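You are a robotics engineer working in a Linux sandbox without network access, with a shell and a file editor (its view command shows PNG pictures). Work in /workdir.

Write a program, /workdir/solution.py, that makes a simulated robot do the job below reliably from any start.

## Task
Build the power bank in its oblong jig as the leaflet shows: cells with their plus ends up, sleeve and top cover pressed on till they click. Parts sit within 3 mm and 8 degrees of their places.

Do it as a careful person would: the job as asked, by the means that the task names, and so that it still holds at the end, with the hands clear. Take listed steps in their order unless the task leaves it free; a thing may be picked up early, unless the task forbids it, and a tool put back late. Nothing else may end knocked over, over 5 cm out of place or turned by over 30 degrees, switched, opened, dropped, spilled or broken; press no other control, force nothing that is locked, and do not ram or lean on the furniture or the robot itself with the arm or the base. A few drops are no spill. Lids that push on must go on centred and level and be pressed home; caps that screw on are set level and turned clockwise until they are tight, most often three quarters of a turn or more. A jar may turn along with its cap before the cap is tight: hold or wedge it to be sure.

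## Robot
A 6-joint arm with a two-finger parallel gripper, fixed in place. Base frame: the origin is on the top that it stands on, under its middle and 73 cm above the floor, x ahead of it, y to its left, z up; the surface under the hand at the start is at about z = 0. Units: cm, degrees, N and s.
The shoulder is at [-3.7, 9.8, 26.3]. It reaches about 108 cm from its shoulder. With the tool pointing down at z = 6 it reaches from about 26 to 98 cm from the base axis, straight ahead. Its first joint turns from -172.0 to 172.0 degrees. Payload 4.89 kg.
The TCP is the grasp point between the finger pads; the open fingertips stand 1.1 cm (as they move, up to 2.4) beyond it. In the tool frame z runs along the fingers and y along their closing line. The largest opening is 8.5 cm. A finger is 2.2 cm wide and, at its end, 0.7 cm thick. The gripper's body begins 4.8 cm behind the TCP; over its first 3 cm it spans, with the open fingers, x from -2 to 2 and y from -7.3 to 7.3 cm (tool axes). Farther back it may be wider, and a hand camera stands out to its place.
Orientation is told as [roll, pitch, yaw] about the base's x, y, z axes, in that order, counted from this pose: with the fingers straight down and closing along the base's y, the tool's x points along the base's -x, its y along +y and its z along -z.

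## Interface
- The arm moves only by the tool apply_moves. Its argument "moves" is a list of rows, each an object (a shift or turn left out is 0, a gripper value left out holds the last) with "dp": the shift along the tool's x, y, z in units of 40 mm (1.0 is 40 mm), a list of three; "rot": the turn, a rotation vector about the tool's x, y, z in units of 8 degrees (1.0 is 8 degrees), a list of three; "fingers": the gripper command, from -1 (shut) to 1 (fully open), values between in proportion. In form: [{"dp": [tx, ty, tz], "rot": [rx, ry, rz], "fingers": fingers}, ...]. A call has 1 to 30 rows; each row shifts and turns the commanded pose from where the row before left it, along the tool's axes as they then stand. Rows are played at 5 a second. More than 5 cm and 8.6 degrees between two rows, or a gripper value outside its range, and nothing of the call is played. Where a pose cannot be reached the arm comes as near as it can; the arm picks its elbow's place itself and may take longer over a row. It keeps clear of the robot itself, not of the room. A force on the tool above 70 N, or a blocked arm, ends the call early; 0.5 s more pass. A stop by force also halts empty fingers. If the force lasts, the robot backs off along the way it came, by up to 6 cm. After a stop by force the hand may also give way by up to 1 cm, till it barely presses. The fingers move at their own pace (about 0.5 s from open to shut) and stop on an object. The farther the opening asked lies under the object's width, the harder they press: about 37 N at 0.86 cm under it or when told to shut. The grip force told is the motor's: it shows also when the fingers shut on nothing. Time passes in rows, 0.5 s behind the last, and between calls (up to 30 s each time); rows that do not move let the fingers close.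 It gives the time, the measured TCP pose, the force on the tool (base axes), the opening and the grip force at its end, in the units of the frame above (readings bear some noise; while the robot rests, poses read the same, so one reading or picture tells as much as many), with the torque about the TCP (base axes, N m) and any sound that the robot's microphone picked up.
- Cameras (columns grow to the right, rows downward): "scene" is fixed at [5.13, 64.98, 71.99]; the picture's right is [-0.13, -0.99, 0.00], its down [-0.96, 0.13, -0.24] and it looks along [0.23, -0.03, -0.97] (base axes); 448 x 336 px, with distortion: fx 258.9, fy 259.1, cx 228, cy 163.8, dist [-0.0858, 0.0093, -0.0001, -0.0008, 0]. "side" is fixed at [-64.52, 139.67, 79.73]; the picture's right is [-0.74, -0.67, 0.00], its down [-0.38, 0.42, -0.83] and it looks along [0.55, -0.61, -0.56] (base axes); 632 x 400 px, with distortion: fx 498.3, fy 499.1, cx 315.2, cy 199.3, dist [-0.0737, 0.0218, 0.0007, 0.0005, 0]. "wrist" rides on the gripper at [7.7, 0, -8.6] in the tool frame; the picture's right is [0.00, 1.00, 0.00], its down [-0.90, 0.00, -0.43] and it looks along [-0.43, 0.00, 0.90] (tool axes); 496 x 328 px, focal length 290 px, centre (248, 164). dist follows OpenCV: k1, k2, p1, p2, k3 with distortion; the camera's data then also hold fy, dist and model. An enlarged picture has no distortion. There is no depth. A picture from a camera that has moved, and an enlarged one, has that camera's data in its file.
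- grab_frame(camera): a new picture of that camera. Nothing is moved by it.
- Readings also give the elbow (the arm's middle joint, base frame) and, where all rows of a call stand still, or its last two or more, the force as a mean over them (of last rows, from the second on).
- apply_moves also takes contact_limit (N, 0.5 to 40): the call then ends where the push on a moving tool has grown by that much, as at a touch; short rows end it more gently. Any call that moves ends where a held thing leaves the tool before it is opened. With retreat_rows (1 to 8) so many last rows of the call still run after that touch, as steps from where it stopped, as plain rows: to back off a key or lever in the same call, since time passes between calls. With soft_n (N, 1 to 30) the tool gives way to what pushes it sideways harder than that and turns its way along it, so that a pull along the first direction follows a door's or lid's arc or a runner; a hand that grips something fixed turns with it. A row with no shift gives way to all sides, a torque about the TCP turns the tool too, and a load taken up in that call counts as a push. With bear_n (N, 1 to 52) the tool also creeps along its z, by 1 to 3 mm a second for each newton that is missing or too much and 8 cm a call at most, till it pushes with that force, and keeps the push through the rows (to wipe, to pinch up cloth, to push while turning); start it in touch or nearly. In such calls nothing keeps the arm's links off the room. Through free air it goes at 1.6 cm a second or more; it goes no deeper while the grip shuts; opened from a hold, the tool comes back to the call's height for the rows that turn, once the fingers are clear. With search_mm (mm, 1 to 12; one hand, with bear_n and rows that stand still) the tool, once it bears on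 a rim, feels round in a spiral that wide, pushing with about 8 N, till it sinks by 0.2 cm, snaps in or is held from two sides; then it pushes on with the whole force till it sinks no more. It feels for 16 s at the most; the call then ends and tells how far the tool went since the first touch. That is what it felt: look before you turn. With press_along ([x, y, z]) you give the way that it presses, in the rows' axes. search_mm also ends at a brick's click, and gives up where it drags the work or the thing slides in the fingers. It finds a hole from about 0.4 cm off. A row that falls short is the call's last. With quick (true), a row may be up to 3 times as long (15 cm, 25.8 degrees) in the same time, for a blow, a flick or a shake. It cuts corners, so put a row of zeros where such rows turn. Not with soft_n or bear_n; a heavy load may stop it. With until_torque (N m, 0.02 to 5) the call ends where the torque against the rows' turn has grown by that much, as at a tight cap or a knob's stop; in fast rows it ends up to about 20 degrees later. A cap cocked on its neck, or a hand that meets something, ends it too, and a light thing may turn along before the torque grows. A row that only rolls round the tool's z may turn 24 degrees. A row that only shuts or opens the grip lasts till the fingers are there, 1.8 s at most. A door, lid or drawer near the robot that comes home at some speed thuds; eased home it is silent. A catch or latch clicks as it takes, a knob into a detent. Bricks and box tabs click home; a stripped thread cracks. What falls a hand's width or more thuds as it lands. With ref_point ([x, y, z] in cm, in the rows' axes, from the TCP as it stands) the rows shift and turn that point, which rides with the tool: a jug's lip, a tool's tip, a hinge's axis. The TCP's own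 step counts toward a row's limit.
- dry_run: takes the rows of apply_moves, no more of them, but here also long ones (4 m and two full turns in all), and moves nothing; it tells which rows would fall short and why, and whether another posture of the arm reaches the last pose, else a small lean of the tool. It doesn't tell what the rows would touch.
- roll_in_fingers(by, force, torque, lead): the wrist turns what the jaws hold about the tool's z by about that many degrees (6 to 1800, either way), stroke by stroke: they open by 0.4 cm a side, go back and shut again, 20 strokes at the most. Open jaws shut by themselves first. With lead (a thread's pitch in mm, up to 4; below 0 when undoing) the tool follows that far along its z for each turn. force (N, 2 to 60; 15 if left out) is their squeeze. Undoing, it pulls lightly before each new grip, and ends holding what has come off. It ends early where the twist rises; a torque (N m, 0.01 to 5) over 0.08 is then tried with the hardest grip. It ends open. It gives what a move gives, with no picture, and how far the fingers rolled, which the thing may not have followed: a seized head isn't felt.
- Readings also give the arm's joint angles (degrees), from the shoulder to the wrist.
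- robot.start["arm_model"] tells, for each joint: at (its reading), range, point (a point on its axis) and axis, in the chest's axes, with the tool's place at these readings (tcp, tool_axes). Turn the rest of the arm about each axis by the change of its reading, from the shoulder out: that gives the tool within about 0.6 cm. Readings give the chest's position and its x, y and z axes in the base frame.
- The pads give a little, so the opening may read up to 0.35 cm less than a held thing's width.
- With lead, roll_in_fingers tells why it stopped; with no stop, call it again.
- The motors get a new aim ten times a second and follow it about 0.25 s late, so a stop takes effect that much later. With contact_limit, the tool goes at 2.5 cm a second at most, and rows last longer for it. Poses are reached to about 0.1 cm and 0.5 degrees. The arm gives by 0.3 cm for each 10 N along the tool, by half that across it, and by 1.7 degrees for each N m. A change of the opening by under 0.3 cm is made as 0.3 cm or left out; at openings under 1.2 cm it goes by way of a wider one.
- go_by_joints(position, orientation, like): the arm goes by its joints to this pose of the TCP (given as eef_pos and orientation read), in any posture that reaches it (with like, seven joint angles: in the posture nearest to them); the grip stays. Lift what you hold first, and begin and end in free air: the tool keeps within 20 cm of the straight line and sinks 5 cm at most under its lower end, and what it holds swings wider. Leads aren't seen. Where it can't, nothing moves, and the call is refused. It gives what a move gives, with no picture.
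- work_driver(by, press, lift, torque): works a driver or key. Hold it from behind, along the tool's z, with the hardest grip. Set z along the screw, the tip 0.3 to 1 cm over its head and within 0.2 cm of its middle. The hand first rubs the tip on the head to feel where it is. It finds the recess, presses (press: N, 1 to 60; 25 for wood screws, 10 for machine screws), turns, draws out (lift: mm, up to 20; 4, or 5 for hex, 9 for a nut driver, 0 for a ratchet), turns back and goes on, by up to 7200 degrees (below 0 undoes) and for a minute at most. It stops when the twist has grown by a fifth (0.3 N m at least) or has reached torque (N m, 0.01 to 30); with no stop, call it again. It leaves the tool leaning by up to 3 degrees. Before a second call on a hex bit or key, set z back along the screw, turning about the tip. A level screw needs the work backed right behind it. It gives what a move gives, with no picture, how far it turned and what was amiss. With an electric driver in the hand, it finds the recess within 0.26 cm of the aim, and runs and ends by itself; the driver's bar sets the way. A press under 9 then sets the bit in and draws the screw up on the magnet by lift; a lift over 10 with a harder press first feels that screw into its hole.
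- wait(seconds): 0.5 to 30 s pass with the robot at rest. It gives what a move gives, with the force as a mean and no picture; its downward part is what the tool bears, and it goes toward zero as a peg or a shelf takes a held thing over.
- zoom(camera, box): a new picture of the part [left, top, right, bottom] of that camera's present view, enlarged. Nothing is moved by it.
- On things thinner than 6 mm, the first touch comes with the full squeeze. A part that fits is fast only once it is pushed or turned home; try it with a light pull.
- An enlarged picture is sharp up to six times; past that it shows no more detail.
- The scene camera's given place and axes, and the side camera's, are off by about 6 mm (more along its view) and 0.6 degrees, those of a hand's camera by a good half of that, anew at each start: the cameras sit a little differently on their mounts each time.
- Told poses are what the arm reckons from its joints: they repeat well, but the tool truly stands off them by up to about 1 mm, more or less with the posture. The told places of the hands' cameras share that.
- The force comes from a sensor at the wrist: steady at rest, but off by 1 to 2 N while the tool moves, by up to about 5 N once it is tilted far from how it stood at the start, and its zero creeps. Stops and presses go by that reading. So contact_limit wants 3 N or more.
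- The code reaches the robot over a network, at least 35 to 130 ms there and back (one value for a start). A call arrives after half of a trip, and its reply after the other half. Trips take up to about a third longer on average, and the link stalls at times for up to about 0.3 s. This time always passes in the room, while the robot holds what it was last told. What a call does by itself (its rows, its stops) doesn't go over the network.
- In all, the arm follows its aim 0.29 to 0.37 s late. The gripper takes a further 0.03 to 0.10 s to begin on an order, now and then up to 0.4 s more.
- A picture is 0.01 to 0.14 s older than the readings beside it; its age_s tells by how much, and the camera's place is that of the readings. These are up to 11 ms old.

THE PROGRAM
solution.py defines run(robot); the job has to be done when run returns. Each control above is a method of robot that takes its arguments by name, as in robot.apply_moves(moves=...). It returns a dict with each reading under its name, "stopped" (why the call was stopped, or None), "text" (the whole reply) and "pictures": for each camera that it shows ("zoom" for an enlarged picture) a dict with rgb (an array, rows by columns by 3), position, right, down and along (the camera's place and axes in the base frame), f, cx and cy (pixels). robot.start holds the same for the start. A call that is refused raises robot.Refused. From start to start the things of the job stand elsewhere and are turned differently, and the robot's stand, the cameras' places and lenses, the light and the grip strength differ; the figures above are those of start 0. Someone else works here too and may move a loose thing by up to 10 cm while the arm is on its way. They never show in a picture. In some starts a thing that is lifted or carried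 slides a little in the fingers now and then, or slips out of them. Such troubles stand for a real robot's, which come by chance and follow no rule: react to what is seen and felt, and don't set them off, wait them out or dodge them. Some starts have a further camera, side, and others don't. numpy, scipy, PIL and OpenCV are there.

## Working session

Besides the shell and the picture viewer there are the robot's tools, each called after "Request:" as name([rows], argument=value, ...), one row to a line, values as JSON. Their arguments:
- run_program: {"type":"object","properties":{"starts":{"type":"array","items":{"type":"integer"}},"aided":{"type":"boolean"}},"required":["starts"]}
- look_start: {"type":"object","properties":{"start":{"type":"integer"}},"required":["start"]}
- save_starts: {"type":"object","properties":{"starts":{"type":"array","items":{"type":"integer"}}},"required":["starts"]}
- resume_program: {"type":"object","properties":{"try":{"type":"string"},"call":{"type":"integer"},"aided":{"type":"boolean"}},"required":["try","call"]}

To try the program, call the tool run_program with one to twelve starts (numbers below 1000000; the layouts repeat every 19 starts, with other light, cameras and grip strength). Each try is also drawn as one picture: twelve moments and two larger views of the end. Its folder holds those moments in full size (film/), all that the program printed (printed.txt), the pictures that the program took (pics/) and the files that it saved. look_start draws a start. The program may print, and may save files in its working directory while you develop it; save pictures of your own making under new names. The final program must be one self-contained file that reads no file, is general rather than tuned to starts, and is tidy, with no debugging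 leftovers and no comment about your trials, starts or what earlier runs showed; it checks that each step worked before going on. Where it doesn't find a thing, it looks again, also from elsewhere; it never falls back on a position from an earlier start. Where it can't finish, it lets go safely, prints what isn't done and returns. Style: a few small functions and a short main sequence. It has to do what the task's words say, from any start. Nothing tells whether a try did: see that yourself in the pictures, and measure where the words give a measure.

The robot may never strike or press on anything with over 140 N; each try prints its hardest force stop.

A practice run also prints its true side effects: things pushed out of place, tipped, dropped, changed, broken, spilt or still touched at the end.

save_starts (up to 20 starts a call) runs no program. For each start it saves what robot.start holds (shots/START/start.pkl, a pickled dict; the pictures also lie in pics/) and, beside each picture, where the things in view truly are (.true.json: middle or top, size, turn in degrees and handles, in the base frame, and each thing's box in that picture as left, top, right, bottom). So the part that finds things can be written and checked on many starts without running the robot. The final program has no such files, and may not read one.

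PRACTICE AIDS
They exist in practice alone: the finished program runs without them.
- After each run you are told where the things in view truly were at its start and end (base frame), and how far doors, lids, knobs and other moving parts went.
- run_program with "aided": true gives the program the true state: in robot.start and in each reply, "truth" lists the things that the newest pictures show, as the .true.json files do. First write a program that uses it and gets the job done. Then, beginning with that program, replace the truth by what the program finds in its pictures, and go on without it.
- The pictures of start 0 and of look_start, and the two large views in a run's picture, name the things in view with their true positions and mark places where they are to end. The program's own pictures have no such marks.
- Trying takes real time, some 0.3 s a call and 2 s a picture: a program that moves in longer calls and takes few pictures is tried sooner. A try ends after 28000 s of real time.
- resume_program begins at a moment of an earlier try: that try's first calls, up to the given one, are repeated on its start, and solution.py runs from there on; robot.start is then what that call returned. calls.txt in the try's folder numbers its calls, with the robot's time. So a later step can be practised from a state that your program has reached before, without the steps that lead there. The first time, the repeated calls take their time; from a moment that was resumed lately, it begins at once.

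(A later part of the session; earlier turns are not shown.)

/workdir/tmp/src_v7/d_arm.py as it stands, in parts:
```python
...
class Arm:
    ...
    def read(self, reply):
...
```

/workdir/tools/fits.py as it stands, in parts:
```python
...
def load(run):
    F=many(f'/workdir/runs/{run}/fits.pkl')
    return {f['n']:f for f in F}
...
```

Request:
run_program(starts=[76,77,80,81,82,83])

```text
start 76: the program ran to its end; ended at 1265 s after 879 calls; force stops 0; side effects: none; picture: runs/029_start76/film.png
truly, at the start (base frame, cm): black bottom cap middle [24.3, 56.6, 0.9], turned -168.0 degrees; yellow cell spacer middle [-2.7, 95.9, 1.1], turned -141.0 degrees; green round cell middle [1.3, 87.6, 3.3], turned 132.0 degrees; green round cell middle [22.5, 75.6, 3.3], turned -137.0 degrees; green round cell middle [28.7, 94.7, 3.3], turned -94.0 degrees; green round cell middle [7.1, 81.8, 3.3], turned 154.0 degrees; green round cell middle [16.8, 52.0, 3.3], turned -45.0 degrees; green round cell middle [-2.6, 84.4, 3.3], turned -177.0 degrees; orange cell spacer middle [13.2, 28.9, 1.4], turned 1.0 degrees; blue contact plate middle [1.5, 42.0, 1.2], turned -90.0 degrees; green converter board middle [0.7, 74.9, 1.1], turned 145.0 degrees; red push cap middle [9.4, 94.8, 1.0], turned 53.0 degrees; white torch lens middle [28.9, 41.8, 0.9], turned 176.0 degrees; teal case sleeve middle [-4.5, 50.1, 2.7], turned 170.0 degrees; black top cover middle [5.7, 53.2, 0.6], turned 113.0 degrees; white spacer block middle [10.0, 42.0, 0.5], turned -90.0 degrees
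truly, at the end (base frame, cm): black bottom cap middle [14.6, 67.0, 1.9], turned -90.0 degrees; yellow cell spacer middle [14.6, 67.1, 2.5], turned -90.0 degrees; green round cell middle [13.5, 64.9, 4.8], turned 133.0 degrees; green round cell middle [13.5, 67.1, 4.8], turned -123.0 degrees; green round cell middle [15.6, 64.9, 4.8], turned -23.0 degrees; green round cell middle [13.5, 69.2, 4.8], turned -179.0 degrees; green round cell middle [15.6, 67.1, 4.8], turned -109.0 degrees; green round cell middle [15.6, 69.2, 4.8], turned 171.0 degrees; orange cell spacer middle [14.6, 67.0, 8.3], turned 90.0 degrees; blue contact plate middle [14.5, 67.1, 8.5], turned -90.0 degrees; green converter board middle [14.5, 67.0, 9.8], turned -90.0 degrees; red push cap middle [14.5, 64.9, 10.2], turned 72.0 degrees; white torch lens middle [14.5, 69.1, 10.1], turned -137.0 degrees; teal case sleeve middle [14.6, 67.0, 6.3], turned 90.0 degrees; black top cover middle [14.6, 67.0, 10.5], turned 90.0 degrees; leaflet middle [45.5, 69.9, 13.3], turned -80.0 degrees
The power bank is built.

start 77: the program ran to its end; ended at 1388 s after 935 calls; force stops 0; side effects: none; picture: runs/029_start77/film.png
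truly, at the start (base frame, cm): black bottom cap middle [4.8, 79.0, 0.9], turned -96.0 degrees; yellow cell spacer middle [28.3, 95.5, 1.1], turned -71.0 degrees; green round cell middle [-4.6, 73.3, 3.3], turned 161.0 degrees; green round cell middle [7.4, 64.9, 3.3], turned -2.0 degrees; green round cell middle [-2.2, 55.7, 3.3], turned -142.0 degrees; green round cell middle [25.4, 88.6, 3.3], turned 52.0 degrees; green round cell middle [21.6, 84.8, 3.3], turned -101.0 degrees; green round cell middle [-2.9, 88.4, 3.3], turned 14.0 degrees; orange cell spacer middle [25.1, 74.7, 1.4], turned -32.0 degrees; blue contact plate middle [4.3, 48.0, 1.2], turned -79.0 degrees; green converter board middle [16.1, 59.2, 1.1], turned 135.0 degrees; red push cap middle [3.0, 86.0, 1.0], turned -9.0 degrees; white torch lens middle [17.3, 52.0, 0.9], turned -153.0 degrees; teal case sleeve middle [22.7, 39.9, 2.7], turned -108.0 degrees; black top cover middle [11.1, 36.9, 0.6], turned 166.0 degrees; yellow current meter middle [28.0, 24.7, 5.6], turned -90.0 degrees
truly, at the end (base frame, cm): black bottom cap middle [14.6, 72.0, 1.9], turned 90.0 degrees; yellow cell spacer middle [14.5, 72.0, 2.5], turned -90.0 degrees; green round cell middle [15.6, 74.1, 4.8], turned 154.0 degrees; green round cell middle [13.5, 72.0, 4.8], turned -33.0 degrees; green round cell middle [13.5, 69.9, 4.8], turned -141.0 degrees; green round cell middle [15.6, 72.0, 4.8], turned -82.0 degrees; green round cell middle [13.5, 74.1, 4.8], turned -86.0 degrees; green round cell middle [15.6, 69.9, 4.8], turned 7.0 degrees; orange cell spacer middle [14.5, 72.0, 8.3], turned 90.0 degrees; blue contact plate middle [14.5, 72.0, 8.5], turned -90.0 degrees; green converter board middle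 [14.5, 72.0, 9.8], turned -90.0 degrees; red push cap middle [14.5, 69.9, 10.2], turned -3.0 degrees; white torch lens middle [14.5, 74.1, 10.1], turned -120.0 degrees; teal case sleeve middle [14.6, 72.0, 6.3], turned 90.0 degrees; black top cover middle [14.6, 72.0, 10.5], turned -90.0 degrees; leaflet middle [41.7, 67.3, 13.3], turned -89.0 degrees
The power bank is built.

start 80: the program ran to its end; ended at 1250 s after 880 calls; force stops 0; side effects: none; picture: runs/029_start80/film.png
truly, at the start (base frame, cm): black bottom cap middle [57.9, 2.4, 0.9], turned 176.0 degrees; yellow cell spacer middle [66.1, -1.4, 1.1], turned 96.0 degrees; green round cell middle [45.2, 6.0, 3.3], turned 91.0 degrees; green round cell middle [76.9, 18.6, 3.3], turned 52.0 degrees; green round cell middle [58.5, 11.0, 3.3], turned 174.0 degrees; green round cell middle [57.2, 30.4, 3.3], turned 69.0 degrees; green round cell middle [71.7, 1.5, 3.3], turned -151.0 degrees; green round cell middle [51.1, 2.6, 3.3], turned 31.0 degrees; orange cell spacer middle [90.1, 0.8, 1.4], turned -12.0 degrees; blue contact plate middle [80.2, 1.5, 1.2], turned 25.0 degrees; green converter board middle [85.4, 25.6, 1.8], turned -30.0 degrees; red push cap middle [45.1, 27.2, 1.0], turned -129.0 degrees; white torch lens middle [99.8, -6.0, 0.9], turned -124.0 degrees; teal case sleeve middle [104.8, 13.3, 2.7], turned -61.0 degrees; black top cover middle [90.7, 27.4, 0.6], turned -102.0 degrees; wooden cell block middle [49.0, 17.0, 0.8], turned 0.0 degrees
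truly, at the end (base frame, cm): black bottom cap middle [68.0, 14.5, 1.9], turned -180.0 degrees; yellow cell spacer middle [68.0, 14.6, 2.5], turned 180.0 degrees; green round cell middle [70.1, 15.6, 4.8], turned 98.0 degrees; green round cell middle [68.0, 13.5, 4.8], turned -32.0 degrees; green round cell middle [68.0, 15.7, 4.8], turned -90.0 degrees; green round cell middle [65.9, 15.7, 4.8], turned 62.0 degrees; green round cell middle [65.9, 13.5, 4.8], turned -130.0 degrees; green round cell middle [70.1, 13.5, 4.8], turned 32.0 degrees; orange cell spacer middle [68.0, 14.6, 8.3], turned 0.0 degrees; blue contact plate middle [68.0, 14.6, 8.5], turned 0.0 degrees; green converter board middle [68.0, 14.6, 9.8], turned 0.0 degrees; red push cap middle [70.1, 14.6, 10.2], turned -144.0 degrees; white torch lens middle [65.9, 14.6, 10.1], turned -109.0 degrees; teal case sleeve middle [68.0, 14.5, 6.3], turned -180.0 degrees; black top cover middle [68.0, 14.5, 10.5], turned -180.0 degrees; white spacer block middle [80.2, 1.5, 0.5], turned 25.0 degrees
The power bank is built.

start 81: the program ran to its end; ended at 1537 s after 1117 calls; force stops 0; side effects: none; picture: runs/029_start81/film.png
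truly, at the start (base frame, cm): black bottom cap middle [78.3, -2.8, 0.9], turned -167.0 degrees; yellow cell spacer middle [35.0, 9.1, 1.1], turned 156.0 degrees; green round cell middle [60.4, 22.3, 3.3], turned -161.0 degrees; green round cell middle [60.2, 1.0, 3.3], turned -113.0 degrees; green round cell middle [48.1, 7.5, 3.3], turned -108.0 degrees; green round cell middle [49.0, 29.4, 3.3], turned 92.0 degrees; green round cell middle [41.1, -4.2, 3.3], turned 47.0 degrees; green round cell middle [52.7, -4.6, 3.3], turned 18.0 degrees; orange cell spacer middle [81.6, 5.2, 1.4], turned -12.0 degrees; blue contact plate middle [91.3, -5.5, 1.2], turned 14.0 degrees; green converter board middle [63.3, 7.2, 1.6], turned 157.0 degrees; red push cap middle [99.3, 20.2, 1.0], turned -44.0 degrees; white torch lens middle [98.9, 9.0, 0.9], turned 53.0 degrees; teal case sleeve middle [83.3, 23.6, 2.7], turned -24.0 degrees; black top cover middle [67.9, -2.6, 0.6], turned -61.0 degrees
truly, at the end (base frame, cm): black bottom cap middle [68.0, 14.5, 1.9], turned 180.0 degrees; yellow cell spacer middle [68.0, 14.5, 2.5], turned 180.0 degrees; green round cell middle [68.0, 13.4, 4.8], turned 176.0 degrees; green round cell middle [68.0, 15.5, 4.8], turned -5.0 degrees; green round cell middle [65.8, 13.4, 4.8], turned -103.0 degrees; green round cell middle [65.9, 15.5, 4.8], turned 73.0 degrees; green round cell middle [70.1, 15.5, 4.8], turned 86.0 degrees; green round cell middle [70.1, 13.4, 4.8], turned 24.0 degrees; orange cell spacer middle [68.0, 14.5, 8.3], turned 0.0 degrees; blue contact plate middle [68.0, 14.5, 8.5], turned 0.0 degrees; green converter board middle [68.0, 14.5, 9.8], turned 0.0 degrees; red push cap middle [70.1, 14.5, 10.2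], turned -41.0 degrees; white torch lens middle [65.9, 14.5, 10.1], turned 46.0 degrees; teal case sleeve middle [68.0, 14.5, 6.3], turned 180.0 degrees; black top cover middle [68.0, 14.5, 10.5], turned 0.0 degrees; leaflet middle [74.4, 43.2, 13.3], turned -6.0 degrees
The power bank is built.

start 82: the program ran to its end; ended at 1400 s after 937 calls; force stops 0; side effects: none; picture: runs/029_start82/film.png
truly, at the start (base frame, cm): black bottom cap middle [5.8, 79.4, 0.9], turned 176.0 degrees; yellow cell spacer middle [13.8, 98.7, 1.1], turned 141.0 degrees; green round cell middle [-3.8, 84.9, 3.3], turned 144.0 degrees; green round cell middle [27.7, 72.1, 3.3], turned -54.0 degrees; green round cell middle [30.2, 87.3, 3.3], turned 120.0 degrees; green round cell middle [-5.3, 92.3, 3.3], turned 167.0 degrees; green round cell middle [25.8, 93.9, 3.3], turned 136.0 degrees; green round cell middle [26.7, 55.1, 3.3], turned 64.0 degrees; orange cell spacer middle [-6.9, 66.3, 1.4], turned -87.0 degrees; blue contact plate middle [13.7, 55.1, 1.2], turned -90.0 degrees; green converter board middle [14.9, 45.6, 1.1], turned 111.0 degrees; red push cap middle [1.3, 68.7, 1.0], turned 160.0 degrees; white torch lens middle [22.1, 73.0, 0.9], turned -82.0 degrees; teal case sleeve middle [27.2, 47.9, 2.7], turned -79.0 degrees; black top cover middle [2.3, 62.6, 0.6], turned 169.0 degrees; yellow current meter middle [28.0, 19.7, 5.6], turned -90.0 degrees
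truly, at the end (base frame, cm): black bottom cap middle [14.5, 67.0, 1.9], turned -90.0 degrees; yellow cell spacer middle [14.6, 67.1, 2.5], turned 90.0 degrees; green round cell middle [15.6, 69.2, 4.8], turned 142.0 degrees; green round cell middle [13.5, 67.1, 4.8], turned -118.0 degrees; green round cell middle [13.5, 69.2, 4.8], turned 137.0 degrees; green round cell middle [15.6, 64.9, 4.8], turned 167.0 degrees; green round cell middle [13.5, 65.0, 4.8], turned -180.0 degrees; green round cell middle [15.6, 67.1, 4.8], turned 2.0 degrees; orange cell spacer middle [14.6, 67.1, 8.3], turned -90.0 degrees; blue contact plate middle [14.6, 67.1, 8.5], turned -90.0 degrees; green converter board middle [14.6, 67.1, 9.8], turned -90.0 degrees; red push cap middle [14.6, 65.0, 10.2], turned 173.0 degrees; white torch lens middle [14.5, 69.2, 10.1], turned 18.0 degrees; teal case sleeve middle [14.5, 67.0, 6.3], turned 90.0 degrees; black top cover middle [14.5, 67.0, 10.5], turned -90.0 degrees; white spacer block middle [13.7, 55.1, 0.5], turned -90.0 degrees
The power bank is built.

start 83: the program ran to its end; ended at 1137 s after 752 calls; force stops 0; side effects: none; picture: runs/029_start83/film.png
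truly, at the start (base frame, cm): black bottom cap middle [5.5, 86.2, 0.9], turned 167.0 degrees; yellow cell spacer middle [-5.3, 92.6, 1.1], turned 4.0 degrees; green round cell middle [25.2, 76.3, 3.3], turned 67.0 degrees; green round cell middle [28.3, 95.1, 3.3], turned 42.0 degrees; green round cell middle [21.5, 61.7, 3.3], turned -33.0 degrees; green round cell middle [9.4, 92.8, 3.3], turned -64.0 degrees; green round cell middle [28.6, 80.7, 3.3], turned -108.0 degrees; green round cell middle [4.7, 78.4, 3.3], turned 24.0 degrees; orange cell spacer middle [-3.6, 63.8, 1.4], turned 12.0 degrees; blue contact plate middle [2.5, 41.3, 1.2], turned -105.0 degrees; green converter board middle [-0.9, 50.6, 1.1], turned -95.0 degrees; red push cap middle [-4.4, 71.1, 1.0], turned 46.0 degrees; white torch lens middle [26.0, 53.2, 0.9], turned 81.0 degrees; teal case sleeve middle [25.2, 38.6, 2.7], turned 86.0 degrees; black top cover middle [18.3, 53.4, 0.6], turned 6.0 degrees; white spacer block middle [2.5, 41.3, 0.5], turned -105.0 degrees
truly, at the end (base frame, cm): black bottom cap middle [14.5, 72.0, 1.9], turned 90.0 degrees; yellow cell spacer middle [14.6, 72.0, 2.5], turned -90.0 degrees; green round cell middle [13.5, 72.0, 4.8], turned -1.0 degrees; green round cell middle [15.6, 69.9, 4.8], turned 105.0 degrees; green round cell middle [13.5, 74.1, 4.8], turned 6.0 degrees; green round cell middle [13.5, 69.9, 4.8], turned -49.0 degrees; green round cell middle [15.6, 74.1, 4.8], turned -105.0 degrees; green round cell middle [15.6, 72.0, 4.8], turned -61.0 degrees; orange cell spacer middle [14.6, 72.0, 8.3], turned 90.0 degrees; blue contact plate middle [14.6, 72.0, 8.5], turned -90.0 degrees; green converter board middle [14.6, 72.0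, 9.8], turned -90.0 degrees; red push cap middle [14.6, 69.9, 10.2], turned 51.0 degrees; white torch lens middle [14.6, 74.2, 10.1], turned 110.0 degrees; teal case sleeve middle [14.5, 72.0, 6.3], turned -90.0 degrees; black top cover middle [14.5, 72.0, 10.5], turned 90.0 degrees; leaflet middle [42.6, 80.9, 13.3], turned -92.0 degrees
The power bank is built.
```

```bash
cd /workdir && cp solution.py tmp/solution_v7_final.py && ls runs/029_start76 && ls runs/029_start76/pics | wc -l && ls runs/029_start76/pics | sed -n '1,6p;300,306p' && sed -n '1,5p;400,430p' runs/029_start76/calls.txt | cut -c1-220; df -h /workdir | tail -1
```

```text
calls.txt
film
film.png
pics
printed.txt
solution.py
728
000_scene.json
000_scene.png
000_side.json
000_side.png
000_wrist.json
000_wrist.png
283_zoom.png
284_zoom.json
284_zoom.png
287_wrist.json
287_wrist.png
288_zoom.json
288_zoom.png
1 1.3 s apply_moves
2 3.7 s apply_moves
3 7.2 s apply_moves
4 8.3 s wait
5 8.3 s grab_frame
400 360.8 s zoom
401 360.9 s zoom
402 361.0 s zoom
403 363.6 s apply_moves
404 364.6 s wait
405 364.7 s grab_frame
406 364.8 s zoom
407 364.9 s zoom
408 365.0 s zoom
409 365.1 s zoom
410 367.1 s apply_moves
411 368.1 s wait
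412 368.2 s grab_frame
413 368.3 s zoom
414 368.4 s zoom
415 368.5 s zoom
416 368.6 s zoom
417 402.9 s apply_moves
418 403.9 s wait
419 404.0 s zoom
420 408.1 s apply_moves
421 409.1 s wait
422 409.2 s zoom
423 425.4 s apply_moves
424 426.5 s wait
425 426.6 s zoom
426 430.6 s apply_moves
427 431.7 s wait
428 431.8 s zoom
429 443.6 s apply_moves
430 444.7 s wait
/dev/vda        252G   19G   63G  24% /
```

View /workdir/runs/029_start81/film.png

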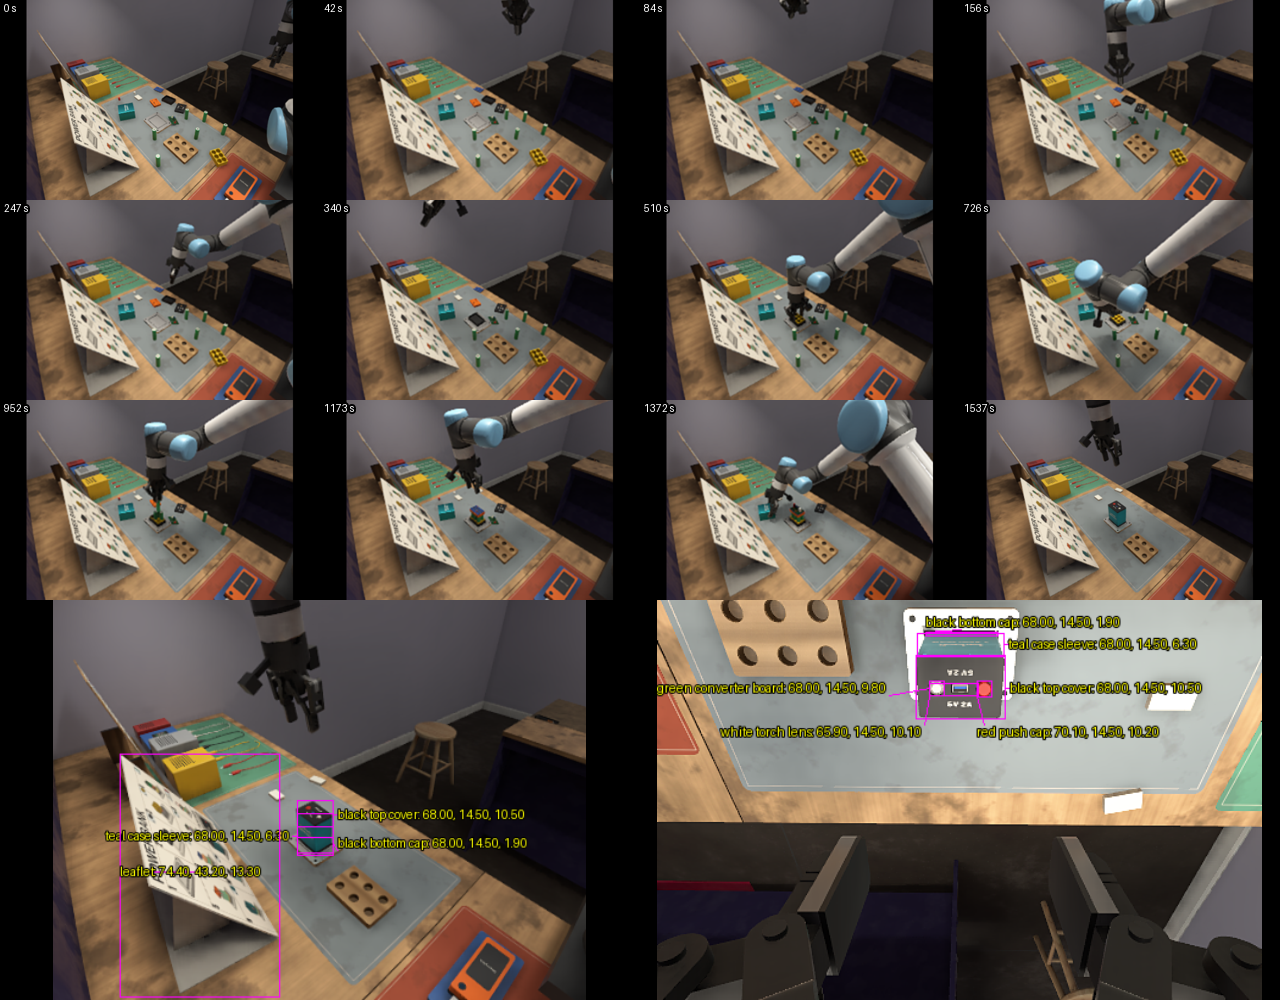

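```bash
cd /workdir && cat runs/029_start76/pics/284_zoom.json; echo; ls runs/029_start76/pics/*_zoom.png | tail -3; cat runs/029_start76/printed.txt; grep -v -E "^[0-9]+ [0-9.]+ s (zoom|wait|apply_moves|grab_frame)$" runs/029_start81/calls.txt | head
```

```text
{"position": [8.89, 69.76, 51.31], "right": [0.9234, 0.3837, -0.0005], "down": [0.3137, -0.7544, 0.5766], "along": [0.2208, -0.5325, -0.8171], "f": 579.4, "cx": 0.0, "cy": 0.0, "age_s": 0.09}
runs/029_start76/pics/913_zoom.png
runs/029_start76/pics/931_zoom.png
runs/029_start76/pics/934_zoom.png
The power bank is built.
```

```bash
cd /workdir && cat > tools/celltops.py <<'EOF'
"""For each run folder: the last close-up of the jig that is aimed at a seated cell, and the last of the finished stack."""
import sys, glob, json, numpy as np, cv2
JIGS = np.array([(68,14.5),(78,14.5),(14.5,67),(14.5,72),(65.5,-44.8),(58.3,-37.8)])
tiles = []
for run in sorted(sum((glob.glob(f'/workdir/runs/{a}*') for a in sys.argv[1:]), [])):
    rows = []
    for f in sorted(glob.glob(run + '/pics/*_zoom.json'), key=lambda f: int(f.split('/')[-1].split('_')[0])):
        c = json.load(open(f))
        if c['f'] < 700: continue
        p = np.array(c['position']); R = np.array([c['right'], c['down'], c['along']])
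        ray = np.array([(248 - c['cx']) / c['f'], (164 - c['cy']) / c['f'], 1]) @ R
        rows.append((f, p, ray / np.linalg.norm(ray)))
    hits = []
    for (f, p, r), (g, q, s) in zip(rows, rows[1:]):
        if abs(r @ s) > 0.97: continue
        A = sum(np.eye(3) - np.outer(u, u) for u in (r, s)); b = sum((np.eye(3) - np.outer(u, u)) @ o for u, o in ((r, p), (s, q)))
        X = np.linalg.solve(A, b)
        miss = np.linalg.norm(np.cross(X - p, r))
        if miss < 0.4 and np.linalg.norm(JIGS - X[:2], axis=1).min() < 3.3: hits.append((X, f, g))
    cells = [h for h in hits if abs(h[0][2] - 4.8) < 0.45]
    print(run.split('/')[-1], len(cells), [round(h[0][2], 1) for h in hits])
    for f in cells[-1][1:]:
        im = cv2.imread(f.replace('.json', '.png'))
        cv2.putText(im, run.split('/')[-1] + ' ' + f.split('/')[-1][:4], (5, 20), 0, 0.6, (0, 255, 255), 2)
        tiles.append(cv2.resize(im, (372, 246)))
while len(tiles) % 4: tiles.append(np.zeros_like(tiles[0]))
cv2.imwrite('/workdir/tmp/a.png', np.vstack([np.hstack(tiles[i:i + 4]) for i in range(0, len(tiles), 4)]))
EOF
python3 tools/celltops.py 029
```

```text
029_start76 5 [np.float64(0.8), np.float64(1.3), np.float64(1.2), np.float64(1.4), np.float64(2.9), np.float64(2.8), np.float64(5.2), np.float64(5.1), np.float64(5.3), np.float64(5.2), np.float64(5.2), np.float64(5.2), np.float64(8.6), np.float64(8.9), np.float64(10.2), np.float64(10.4), np.float64(10.5), np.float64(10.2), np.float64(10.2), np.float64(10.1), np.float64(10.1), np.float64(10.1), np.float64(10.8)]
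029_start77 6 [np.float64(-0.5), np.float64(1.3), np.float64(1.7), np.float64(2.3), np.float64(4.6), np.float64(4.6), np.float64(4.5), np.float64(4.5), np.float64(4.5), np.float64(4.5), np.float64(8.0), np.float64(8.3), np.float64(9.6), np.float64(9.8), np.float64(9.8), np.float64(9.5), np.float64(9.4), np.float64(9.5), np.float64(9.4), np.float64(9.5), np.float64(10.3)]
029_start80 6 [np.float64(1.2), np.float64(1.1), np.float64(2.2), np.float64(4.5), np.float64(4.5), np.float64(4.5), np.float64(4.4), np.float64(4.5), np.float64(4.4), np.float64(8.0), np.float64(8.2), np.float64(9.5), np.float64(9.8), np.float64(9.7), np.float64(9.9), np.float64(9.5), np.float64(9.5), np.float64(9.5), np.float64(9.4), np.float64(9.4), np.float64(10.3)]
029_start81 0 [np.float64(-0.9), np.float64(0.4), np.float64(0.3), np.float64(1.2), np.float64(3.6), np.float64(0.1), np.float64(3.7), np.float64(3.6), np.float64(3.7), np.float64(3.5), np.float64(3.6), np.float64(3.6), np.float64(7.1), np.float64(7.3), np.float64(8.5), np.float64(8.9), np.float64(18.8), np.float64(8.9), np.float64(8.6), np.float64(8.6), np.float64(8.6), np.float64(8.6), np.float64(8.6), np.float64(9.3)]Traceback (most recent call last):
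  File "/workdir/tools/celltops.py", line 22, in <module>
    for f in cells[-1][1:]:
             ~~~~~^^^^
IndexError: list index out of range
```

View /workdir/tmp/a.png

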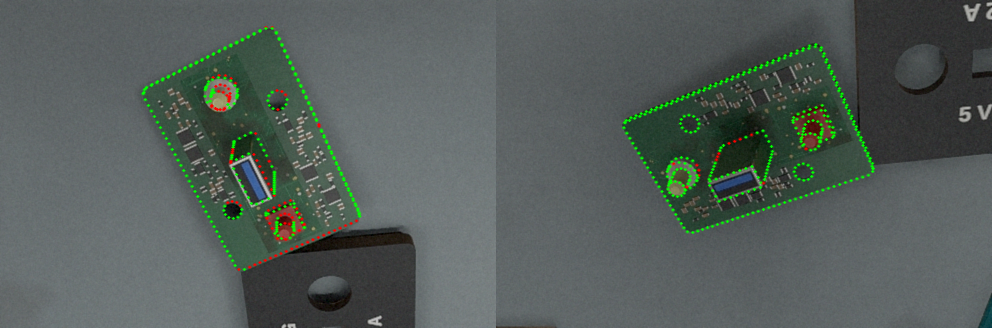

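```bash
cd /workdir && sed -i 's/abs(h\[0\]\[2\] - 4.8) < 0.45/3.2 < h[0][2] < 6.3/; s/, \[round(h\[0\]\[2\], 1) for h in hits\])/)/' tools/celltops.py && python3 tools/celltops.py 029
```

```text
029_start76 6
029_start77 6
029_start80 6
029_start81 7
029_start82 7
029_start83 6
```

View /workdir/tmp/a.png

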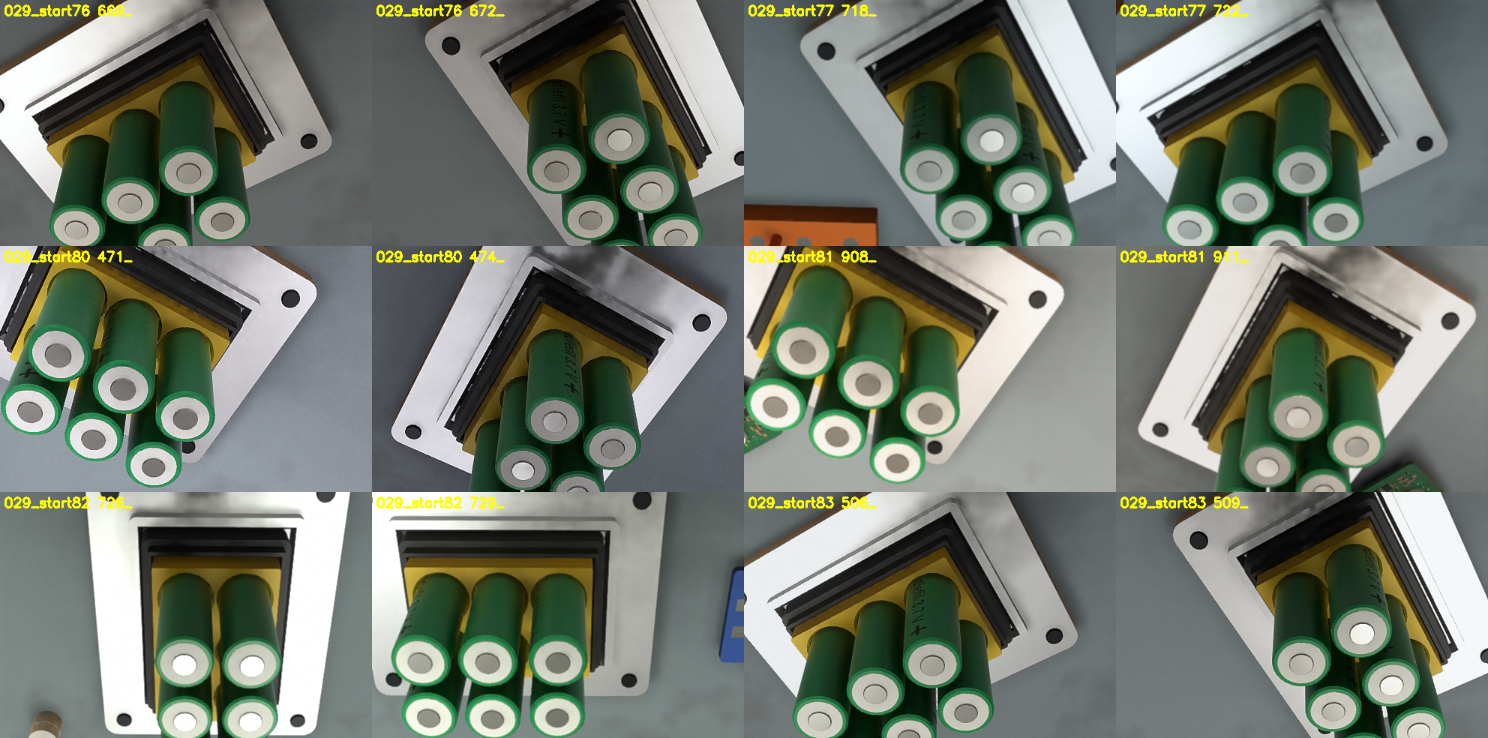

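Request:
run_program(starts=[85,87,89,90,94,92])

```text
start 85: the program ran to its end; ended at 1354 s after 903 calls; force stops 0; side effects: none; picture: runs/030_start85/film.png
truly, at the start (base frame, cm): black bottom cap middle [26.6, 83.9, 0.9], turned -101.0 degrees; yellow cell spacer middle [0.5, 96.6, 1.1], turned 164.0 degrees; green round cell middle [4.2, 77.6, 3.3], turned -74.0 degrees; green round cell middle [-1.0, 70.4, 3.3], turned 45.0 degrees; green round cell middle [-6.8, 70.3, 3.3], turned -137.0 degrees; green round cell middle [27.3, 95.1, 3.3], turned -90.0 degrees; green round cell middle [7.3, 83.6, 3.3], turned 43.0 degrees; green round cell middle [7.2, 60.9, 3.3], turned -175.0 degrees; orange cell spacer middle [0.0, 61.5, 1.4], turned 121.0 degrees; blue contact plate middle [0.0, 51.3, 1.2], turned -64.0 degrees; green converter board middle [15.8, 54.3, 2.1], turned -71.0 degrees; red push cap middle [-6.8, 59.9, 1.0], turned -69.0 degrees; white torch lens middle [4.8, 70.1, 0.9], turned 174.0 degrees; teal case sleeve middle [1.8, 34.9, 2.7], turned -86.0 degrees; black top cover middle [18.7, 52.4, 0.6], turned -105.0 degrees
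truly, at the end (base frame, cm): black bottom cap middle [14.5, 72.0, 1.9], turned -90.0 degrees; yellow cell spacer middle [14.5, 72.0, 2.5], turned -90.0 degrees; green round cell middle [13.5, 72.0, 4.8], turned -156.0 degrees; green round cell middle [15.6, 74.1, 4.8], turned 54.0 degrees; green round cell middle [13.5, 69.9, 4.8], turned -130.0 degrees; green round cell middle [15.6, 69.9, 4.8], turned -23.0 degrees; green round cell middle [13.5, 74.1, 4.8], turned 75.0 degrees; green round cell middle [15.6, 72.1, 4.8], turned 108.0 degrees; orange cell spacer middle [14.6, 72.0, 8.3], turned 90.0 degrees; blue contact plate middle [14.6, 72.0, 8.5], turned -90.0 degrees; green converter board middle [14.6, 72.0, 9.8], turned -90.0 degrees; red push cap middle [14.6, 69.9, 10.2], turned -73.0 degrees; white torch lens middle [14.6, 74.1, 10.1], turned -137.0 degrees; teal case sleeve middle [14.5, 72.0, 6.3], turned 90.0 degrees; black top cover middle [14.5, 72.0, 10.5], turned -90.0 degrees; leaflet middle [45.1, 67.1, 13.3], turned -79.0 degrees
The power bank is built.

start 87: the program ran to its end; ended at 1079 s after 689 calls; force stops 0; side effects: none; picture: runs/030_start87/film.png
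truly, at the start (base frame, cm): black bottom cap middle [67.1, 1.5, 0.9], turned 176.0 degrees; yellow cell spacer middle [36.4, 22.6, 1.1], turned 51.0 degrees; green round cell middle [52.2, 27.0, 3.3], turned 99.0 degrees; green round cell middle [47.2, 4.2, 3.3], turned -113.0 degrees; green round cell middle [52.0, 8.8, 3.3], turned -10.0 degrees; green round cell middle [65.3, 25.6, 3.3], turned 84.0 degrees; green round cell middle [39.6, -1.7, 3.3], turned 67.0 degrees; green round cell middle [49.6, -6.1, 3.3], turned 33.0 degrees; orange cell spacer middle [96.6, 34.1, 1.4], turned 126.0 degrees; blue contact plate middle [101.0, 11.9, 1.2], turned 3.0 degrees; green converter board middle [73.0, 24.7, 1.1], turned 142.0 degrees; red push cap middle [74.1, 6.1, 1.0], turned -22.0 degrees; white torch lens middle [59.1, 24.8, 0.9], turned -53.0 degrees; teal case sleeve middle [85.1, 21.8, 2.7], turned -78.0 degrees; black top cover middle [84.6, 9.2, 0.6], turned 105.0 degrees; wooden cell block middle [49.0, 17.0, 0.8], turned 0.0 degrees
truly, at the end (base frame, cm): black bottom cap middle [68.0, 14.5, 1.9], turned -179.0 degrees; yellow cell spacer middle [68.0, 14.5, 2.5], turned 1.0 degrees; green round cell middle [65.9, 13.4, 4.8], turned 96.0 degrees; green round cell middle [65.8, 15.6, 4.8], turned -106.0 degrees; green round cell middle [67.9, 15.6, 4.8], turned 86.0 degrees; green round cell middle [68.0, 13.5, 4.8], turned 6.0 degrees; green round cell middle [70.1, 15.6, 4.8], turned 93.0 degrees; green round cell middle [70.1, 13.5, 4.8], turned 68.0 degrees; orange cell spacer middle [68.0, 14.6, 8.3], turned 1.0 degrees; blue contact plate middle [68.0, 14.5, 8.5], turned 1.0 degrees; green converter board middle [68.0, 14.5, 9.8],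 turned 1.0 degrees; red push cap middle [70.1, 14.5, 10.2], turned -10.0 degrees; white torch lens middle [65.9, 14.5, 10.1], turned -63.0 degrees; teal case sleeve middle [68.0, 14.5, 6.3], turned -179.0 degrees; black top cover middle [68.0, 14.5, 10.5], turned -179.0 degrees; leaflet middle [65.9, 41.9, 13.3], turned -7.0 degrees
The power bank is built.

start 89: the program ran to its end; ended at 1033 s after 685 calls; force stops 0; side effects: none; picture: runs/030_start89/film.png
truly, at the start (base frame, cm): black bottom cap middle [50.9, -3.0, 0.9], turned 67.0 degrees; yellow cell spacer middle [41.1, -1.7, 1.1], turned -170.0 degrees; green round cell middle [64.8, 4.7, 3.3], turned -168.0 degrees; green round cell middle [56.8, 6.4, 3.3], turned 111.0 degrees; green round cell middle [59.2, 16.5, 3.3], turned -23.0 degrees; green round cell middle [64.4, -6.7, 3.3], turned -68.0 degrees; green round cell middle [39.3, 7.7, 3.3], turned 81.0 degrees; green round cell middle [64.3, 0.9, 3.3], turned -67.0 degrees; orange cell spacer middle [92.6, 0.8, 1.4], turned -86.0 degrees; blue contact plate middle [84.3, 11.6, 1.2], turned -19.0 degrees; green converter board middle [85.9, 2.5, 1.1], turned -95.0 degrees; red push cap middle [93.7, 23.6, 1.0], turned 51.0 degrees; white torch lens middle [103.6, 14.3, 0.9], turned 15.0 degrees; teal case sleeve middle [71.6, -0.6, 2.7], turned 89.0 degrees; black top cover middle [76.9, 26.0, 0.6], turned 171.0 degrees; wooden cell block middle [49.0, 17.0, 0.8], turned 0.0 degrees
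truly, at the end (base frame, cm): black bottom cap middle [68.0, 14.5, 1.9], turned 0.0 degrees; yellow cell spacer middle [68.0, 14.4, 2.5], turned 180.0 degrees; green round cell middle [68.0, 15.5, 4.8], turned -1.0 degrees; green round cell middle [65.9, 13.4, 4.8], turned 140.0 degrees; green round cell middle [68.0, 13.4, 4.8], turned -109.0 degrees; green round cell middle [70.1, 13.4, 4.8], turned -58.0 degrees; green round cell middle [70.1, 15.5, 4.8], turned 88.0 degrees; green round cell middle [65.9, 15.5, 4.8], turned -56.0 degrees; orange cell spacer middle [68.0, 14.5, 8.3], turned 0.0 degrees; blue contact plate middle [68.0, 14.5, 8.5], turned 0.0 degrees; green converter board middle [68.0, 14.5, 9.8], turned 0.0 degrees; red push cap middle [70.1, 14.5, 10.2], turned 45.0 degrees; white torch lens middle [65.9, 14.5, 10.1], turned 11.0 degrees; teal case sleeve middle [68.0, 14.5, 6.3], turned -180.0 degrees; black top cover middle [68.0, 14.5, 10.5], turned -180.0 degrees; leaflet middle [67.1, 43.8, 13.3], turned -1.0 degrees
The power bank is built.

start 90: the program ran to its end; ended at 1968 s after 1584 calls; force stops 0; side effects: none; picture: runs/030_start90/film.png
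truly, at the start (base frame, cm): black bottom cap middle [34.4, -36.7, 0.9], turned 133.0 degrees; yellow cell spacer middle [23.6, -25.9, 1.1], turned -8.0 degrees; green round cell middle [59.7, -27.8, 3.3], turned 125.0 degrees; green round cell middle [48.8, -8.8, 3.3], turned 73.0 degrees; green round cell middle [38.3, -30.5, 3.3], turned 146.0 degrees; green round cell middle [33.7, -24.6, 3.3], turned -19.0 degrees; green round cell middle [67.2, -47.5, 3.3], turned -52.0 degrees; green round cell middle [65.4, -30.1, 3.3], turned 164.0 degrees; orange cell spacer middle [54.3, -56.3, 1.4], turned -64.0 degrees; blue contact plate middle [63.8, -68.9, 1.2], turned -20.0 degrees; green converter board middle [43.6, -48.9, 1.1], turned -141.0 degrees; red push cap middle [48.5, -35.2, 1.0], turned 56.0 degrees; white torch lens middle [74.3, -69.7, 0.9], turned -111.0 degrees; teal case sleeve middle [82.0, -48.1, 2.7], turned 20.0 degrees; black top cover middle [72.9, -40.5, 0.6], turned 11.0 degrees; wooden cell block middle [46.7, -22.6, 0.8], turned -45.0 degrees
truly, at the end (base frame, cm): black bottom cap middle [58.3, -37.8, 1.9], turned 135.0 degrees; yellow cell spacer middle [58.3, -37.8, 2.5], turned -45.0 degrees; green round cell middle [57.6, -38.5, 4.8], turned -164.0 degrees; green round cell middle [60.6, -38.5, 4.8], turned -90.0 degrees; green round cell middle [56.0, -37.1, 4.8], turned 175.0 degrees; green round cell middle [57.5, -35.5, 4.8], turned -1.0 degrees; green round cell middle [59.0, -40.0, 4.8], turned 64.0 degrees; green round cell middle [59.1, -37.0, 4.8], turned 65.0 degrees; orange cell spacer middle [58.3, -37.8, 8.3], turned -45.0 degrees; blue contact plate middle [58.3, -37.8, 8.5], turned -45.0 degrees; green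 converter board middle [58.3, -37.8, 9.8], turned -45.0 degrees; red push cap middle [59.8, -39.3, 10.2], turned 53.0 degrees; white torch lens middle [56.8, -36.3, 10.1], turned -99.0 degrees; teal case sleeve middle [58.3, -37.8, 6.3], turned 135.0 degrees; black top cover middle [58.3, -37.8, 10.5], turned 135.0 degrees; wooden cell block middle [46.7, -22.6, 0.8], turned -45.0 degrees
The power bank is built.

start 94: the program ran to its end; ended at 1224 s after 777 calls; force stops 0; side effects: none; picture: runs/030_start94/film.png
truly, at the start (base frame, cm): black bottom cap middle [63.8, -3.0, 0.9], turned -40.0 degrees; yellow cell spacer middle [44.6, 7.1, 1.1], turned 95.0 degrees; green round cell middle [68.5, 25.0, 3.3], turned 109.0 degrees; green round cell middle [83.9, 16.1, 3.3], turned 154.0 degrees; green round cell middle [55.9, 8.5, 3.3], turned -98.0 degrees; green round cell middle [50.4, -0.6, 3.3], turned 75.0 degrees; green round cell middle [67.0, 4.7, 3.3], turned -131.0 degrees; green round cell middle [55.1, -5.7, 3.3], turned -46.0 degrees; orange cell spacer middle [75.9, 0.3, 1.4], turned -84.0 degrees; blue contact plate middle [82.9, 9.2, 1.2], turned -31.0 degrees; green converter board middle [87.8, -0.1, 1.1], turned -151.0 degrees; red push cap middle [78.5, 20.0, 1.0], turned -23.0 degrees; white torch lens middle [105.5, 10.3, 0.9], turned -29.0 degrees; teal case sleeve middle [99.9, 18.8, 2.7], turned 36.0 degrees; black top cover middle [100.0, 31.1, 0.6], turned 52.0 degrees
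truly, at the end (base frame, cm): black bottom cap middle [68.0, 14.5, 1.9], turned 0.0 degrees; yellow cell spacer middle [68.0, 14.4, 2.5], turned -180.0 degrees; green round cell middle [68.0, 15.5, 4.8], turned -168.0 degrees; green round cell middle [65.9, 15.5, 4.8], turned 160.0 degrees; green round cell middle [65.9, 13.3, 4.8], turned -91.0 degrees; green round cell middle [70.1, 13.3, 4.8], turned 82.0 degrees; green round cell middle [68.0, 13.3, 4.8], turned -170.0 degrees; green round cell middle [70.1, 15.5, 4.8], turned -23.0 degrees; orange cell spacer middle [68.0, 14.4, 8.3], turned 0.0 degrees; blue contact plate middle [68.0, 14.4, 8.5], turned 0.0 degrees; green converter board middle [68.1, 14.4, 9.8], turned 0.0 degrees; red push cap middle [70.1, 14.4, 10.2], turned -19.0 degrees; white torch lens middle [66.0, 14.4, 10.1], turned -121.0 degrees; teal case sleeve middle [68.0, 14.5, 6.3], turned -180.0 degrees; black top cover middle [68.0, 14.5, 10.5], turned 0.0 degrees; white spacer block middle [82.9, 9.2, 0.5], turned -31.0 degrees
The power bank is built.

start 92: the program ran to its end; ended at 1144 s after 710 calls; force stops 0; side effects: none; picture: runs/030_start92/film.png
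truly, at the start (base frame, cm): black bottom cap middle [77.2, -4.2, 0.9], turned 3.0 degrees; yellow cell spacer middle [46.2, -1.7, 1.1], turned -94.0 degrees; green round cell middle [67.8, 8.1, 3.3], turned -48.0 degrees; green round cell middle [49.5, 7.1, 3.3], turned -15.0 degrees; green round cell middle [45.0, 33.5, 3.3], turned -42.0 degrees; green round cell middle [65.9, 2.0, 3.3], turned 16.0 degrees; green round cell middle [41.7, 11.0, 3.3], turned -31.0 degrees; green round cell middle [57.5, -8.1, 3.3], turned 100.0 degrees; orange cell spacer middle [76.2, 4.9, 1.4], turned -93.0 degrees; blue contact plate middle [95.2, -1.0, 1.2], turned -10.0 degrees; green converter board middle [68.0, 25.7, 1.1], turned -73.0 degrees; red push cap middle [61.9, 27.0, 1.0], turned 3.0 degrees; white torch lens middle [103.7, -5.9, 0.9], turned 154.0 degrees; teal case sleeve middle [102.7, 13.4, 2.7], turned 52.0 degrees; black top cover middle [88.6, 24.9, 0.6], turned -56.0 degrees; wooden cell block middle [49.0, 17.0, 0.8], turned 0.0 degrees
truly, at the end (base frame, cm): black bottom cap middle [68.0, 14.5, 1.9], turned 180.0 degrees; yellow cell spacer middle [68.0, 14.5, 2.5], turned 0.0 degrees; green round cell middle [68.0, 13.5, 4.8], turned -122.0 degrees; green round cell middle [65.8, 13.5, 4.8], turned -8.0 degrees; green round cell middle [70.1, 15.6, 4.8], turned -68.0 degrees; green round cell middle [68.0, 15.5, 4.8], turned 117.0 degrees; green round cell middle [70.1, 13.5, 4.8], turned -38.0 degrees; green round cell middle [65.9, 15.6, 4.8], turned 114.0 degrees; orange cell spacer middle [68.0, 14.5, 8.3], turned -1.0 degrees; blue contact plate middle [68.0, 14.5, 8.5], turned 0.0 degrees; green converter board middle [68.0, 14.5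, 9.8], turned 0.0 degrees; red push cap middle [70.1, 14.5, 10.2], turned -5.0 degrees; white torch lens middle [65.9, 14.5, 10.1], turned 170.0 degrees; teal case sleeve middle [68.0, 14.5, 6.3], turned 180.0 degrees; black top cover middle [68.0, 14.5, 10.5], turned 0.0 degrees; wooden cell block middle [49.0, 17.0, 0.8], turned 0.0 degrees
The power bank is built.
```

```bash
cd /workdir && python3 - <<'EOF'
s = open('tools/celltops.py').read()
s = s[:s.index("    for f in cells[-1][1:]:")] + '''    row = []
    for X, f, g in cells[-9:]:
        im = cv2.imread(f.replace('.json', '.png'))[60:, 100:400]
        cv2.putText(im, run.split('start')[-1] + ':' + f.split('/')[-1].split('_')[0], (5, 30), 0, 1.0, (0, 255, 255), 2)
        row.append(cv2.resize(im, (150, 134)))
    tiles.append(np.hstack(row + [np.zeros_like(row[0])] * (9 - len(row))))
cv2.imwrite('/workdir/tmp/a.png', np.vstack(tiles))
'''
open('tools/celleach.py', 'w').write(s)
EOF
python3 tools/celleach.py 029 030; for r in runs/029_* runs/030_*; do echo $r surveys: $(( $(grep -c grab_frame $r/calls.txt) / 24 )) $(grep -c grab_frame $r/calls.txt); done
```

```text
029_start76 6
029_start77 6
029_start80 6
029_start81 7
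029_start82 7
029_start83 6
030_start85 6
030_start87 6
030_start89 6
030_start90 9
030_start92 6
030_start94 6
runs/029_start76 surveys: 2 49
runs/029_start77 surveys: 2 50
runs/029_start80 surveys: 2 49
runs/029_start81 surveys: 3 76
runs/029_start82 surveys: 2 50
runs/029_start83 surveys: 1 31
runs/030_start85 surveys: 2 49
runs/030_start87 surveys: 1 25
runs/030_start89 surveys: 1 25
runs/030_start90 surveys: 5 121
runs/030_start92 surveys: 1 25
runs/030_start94 surveys: 1 26
```

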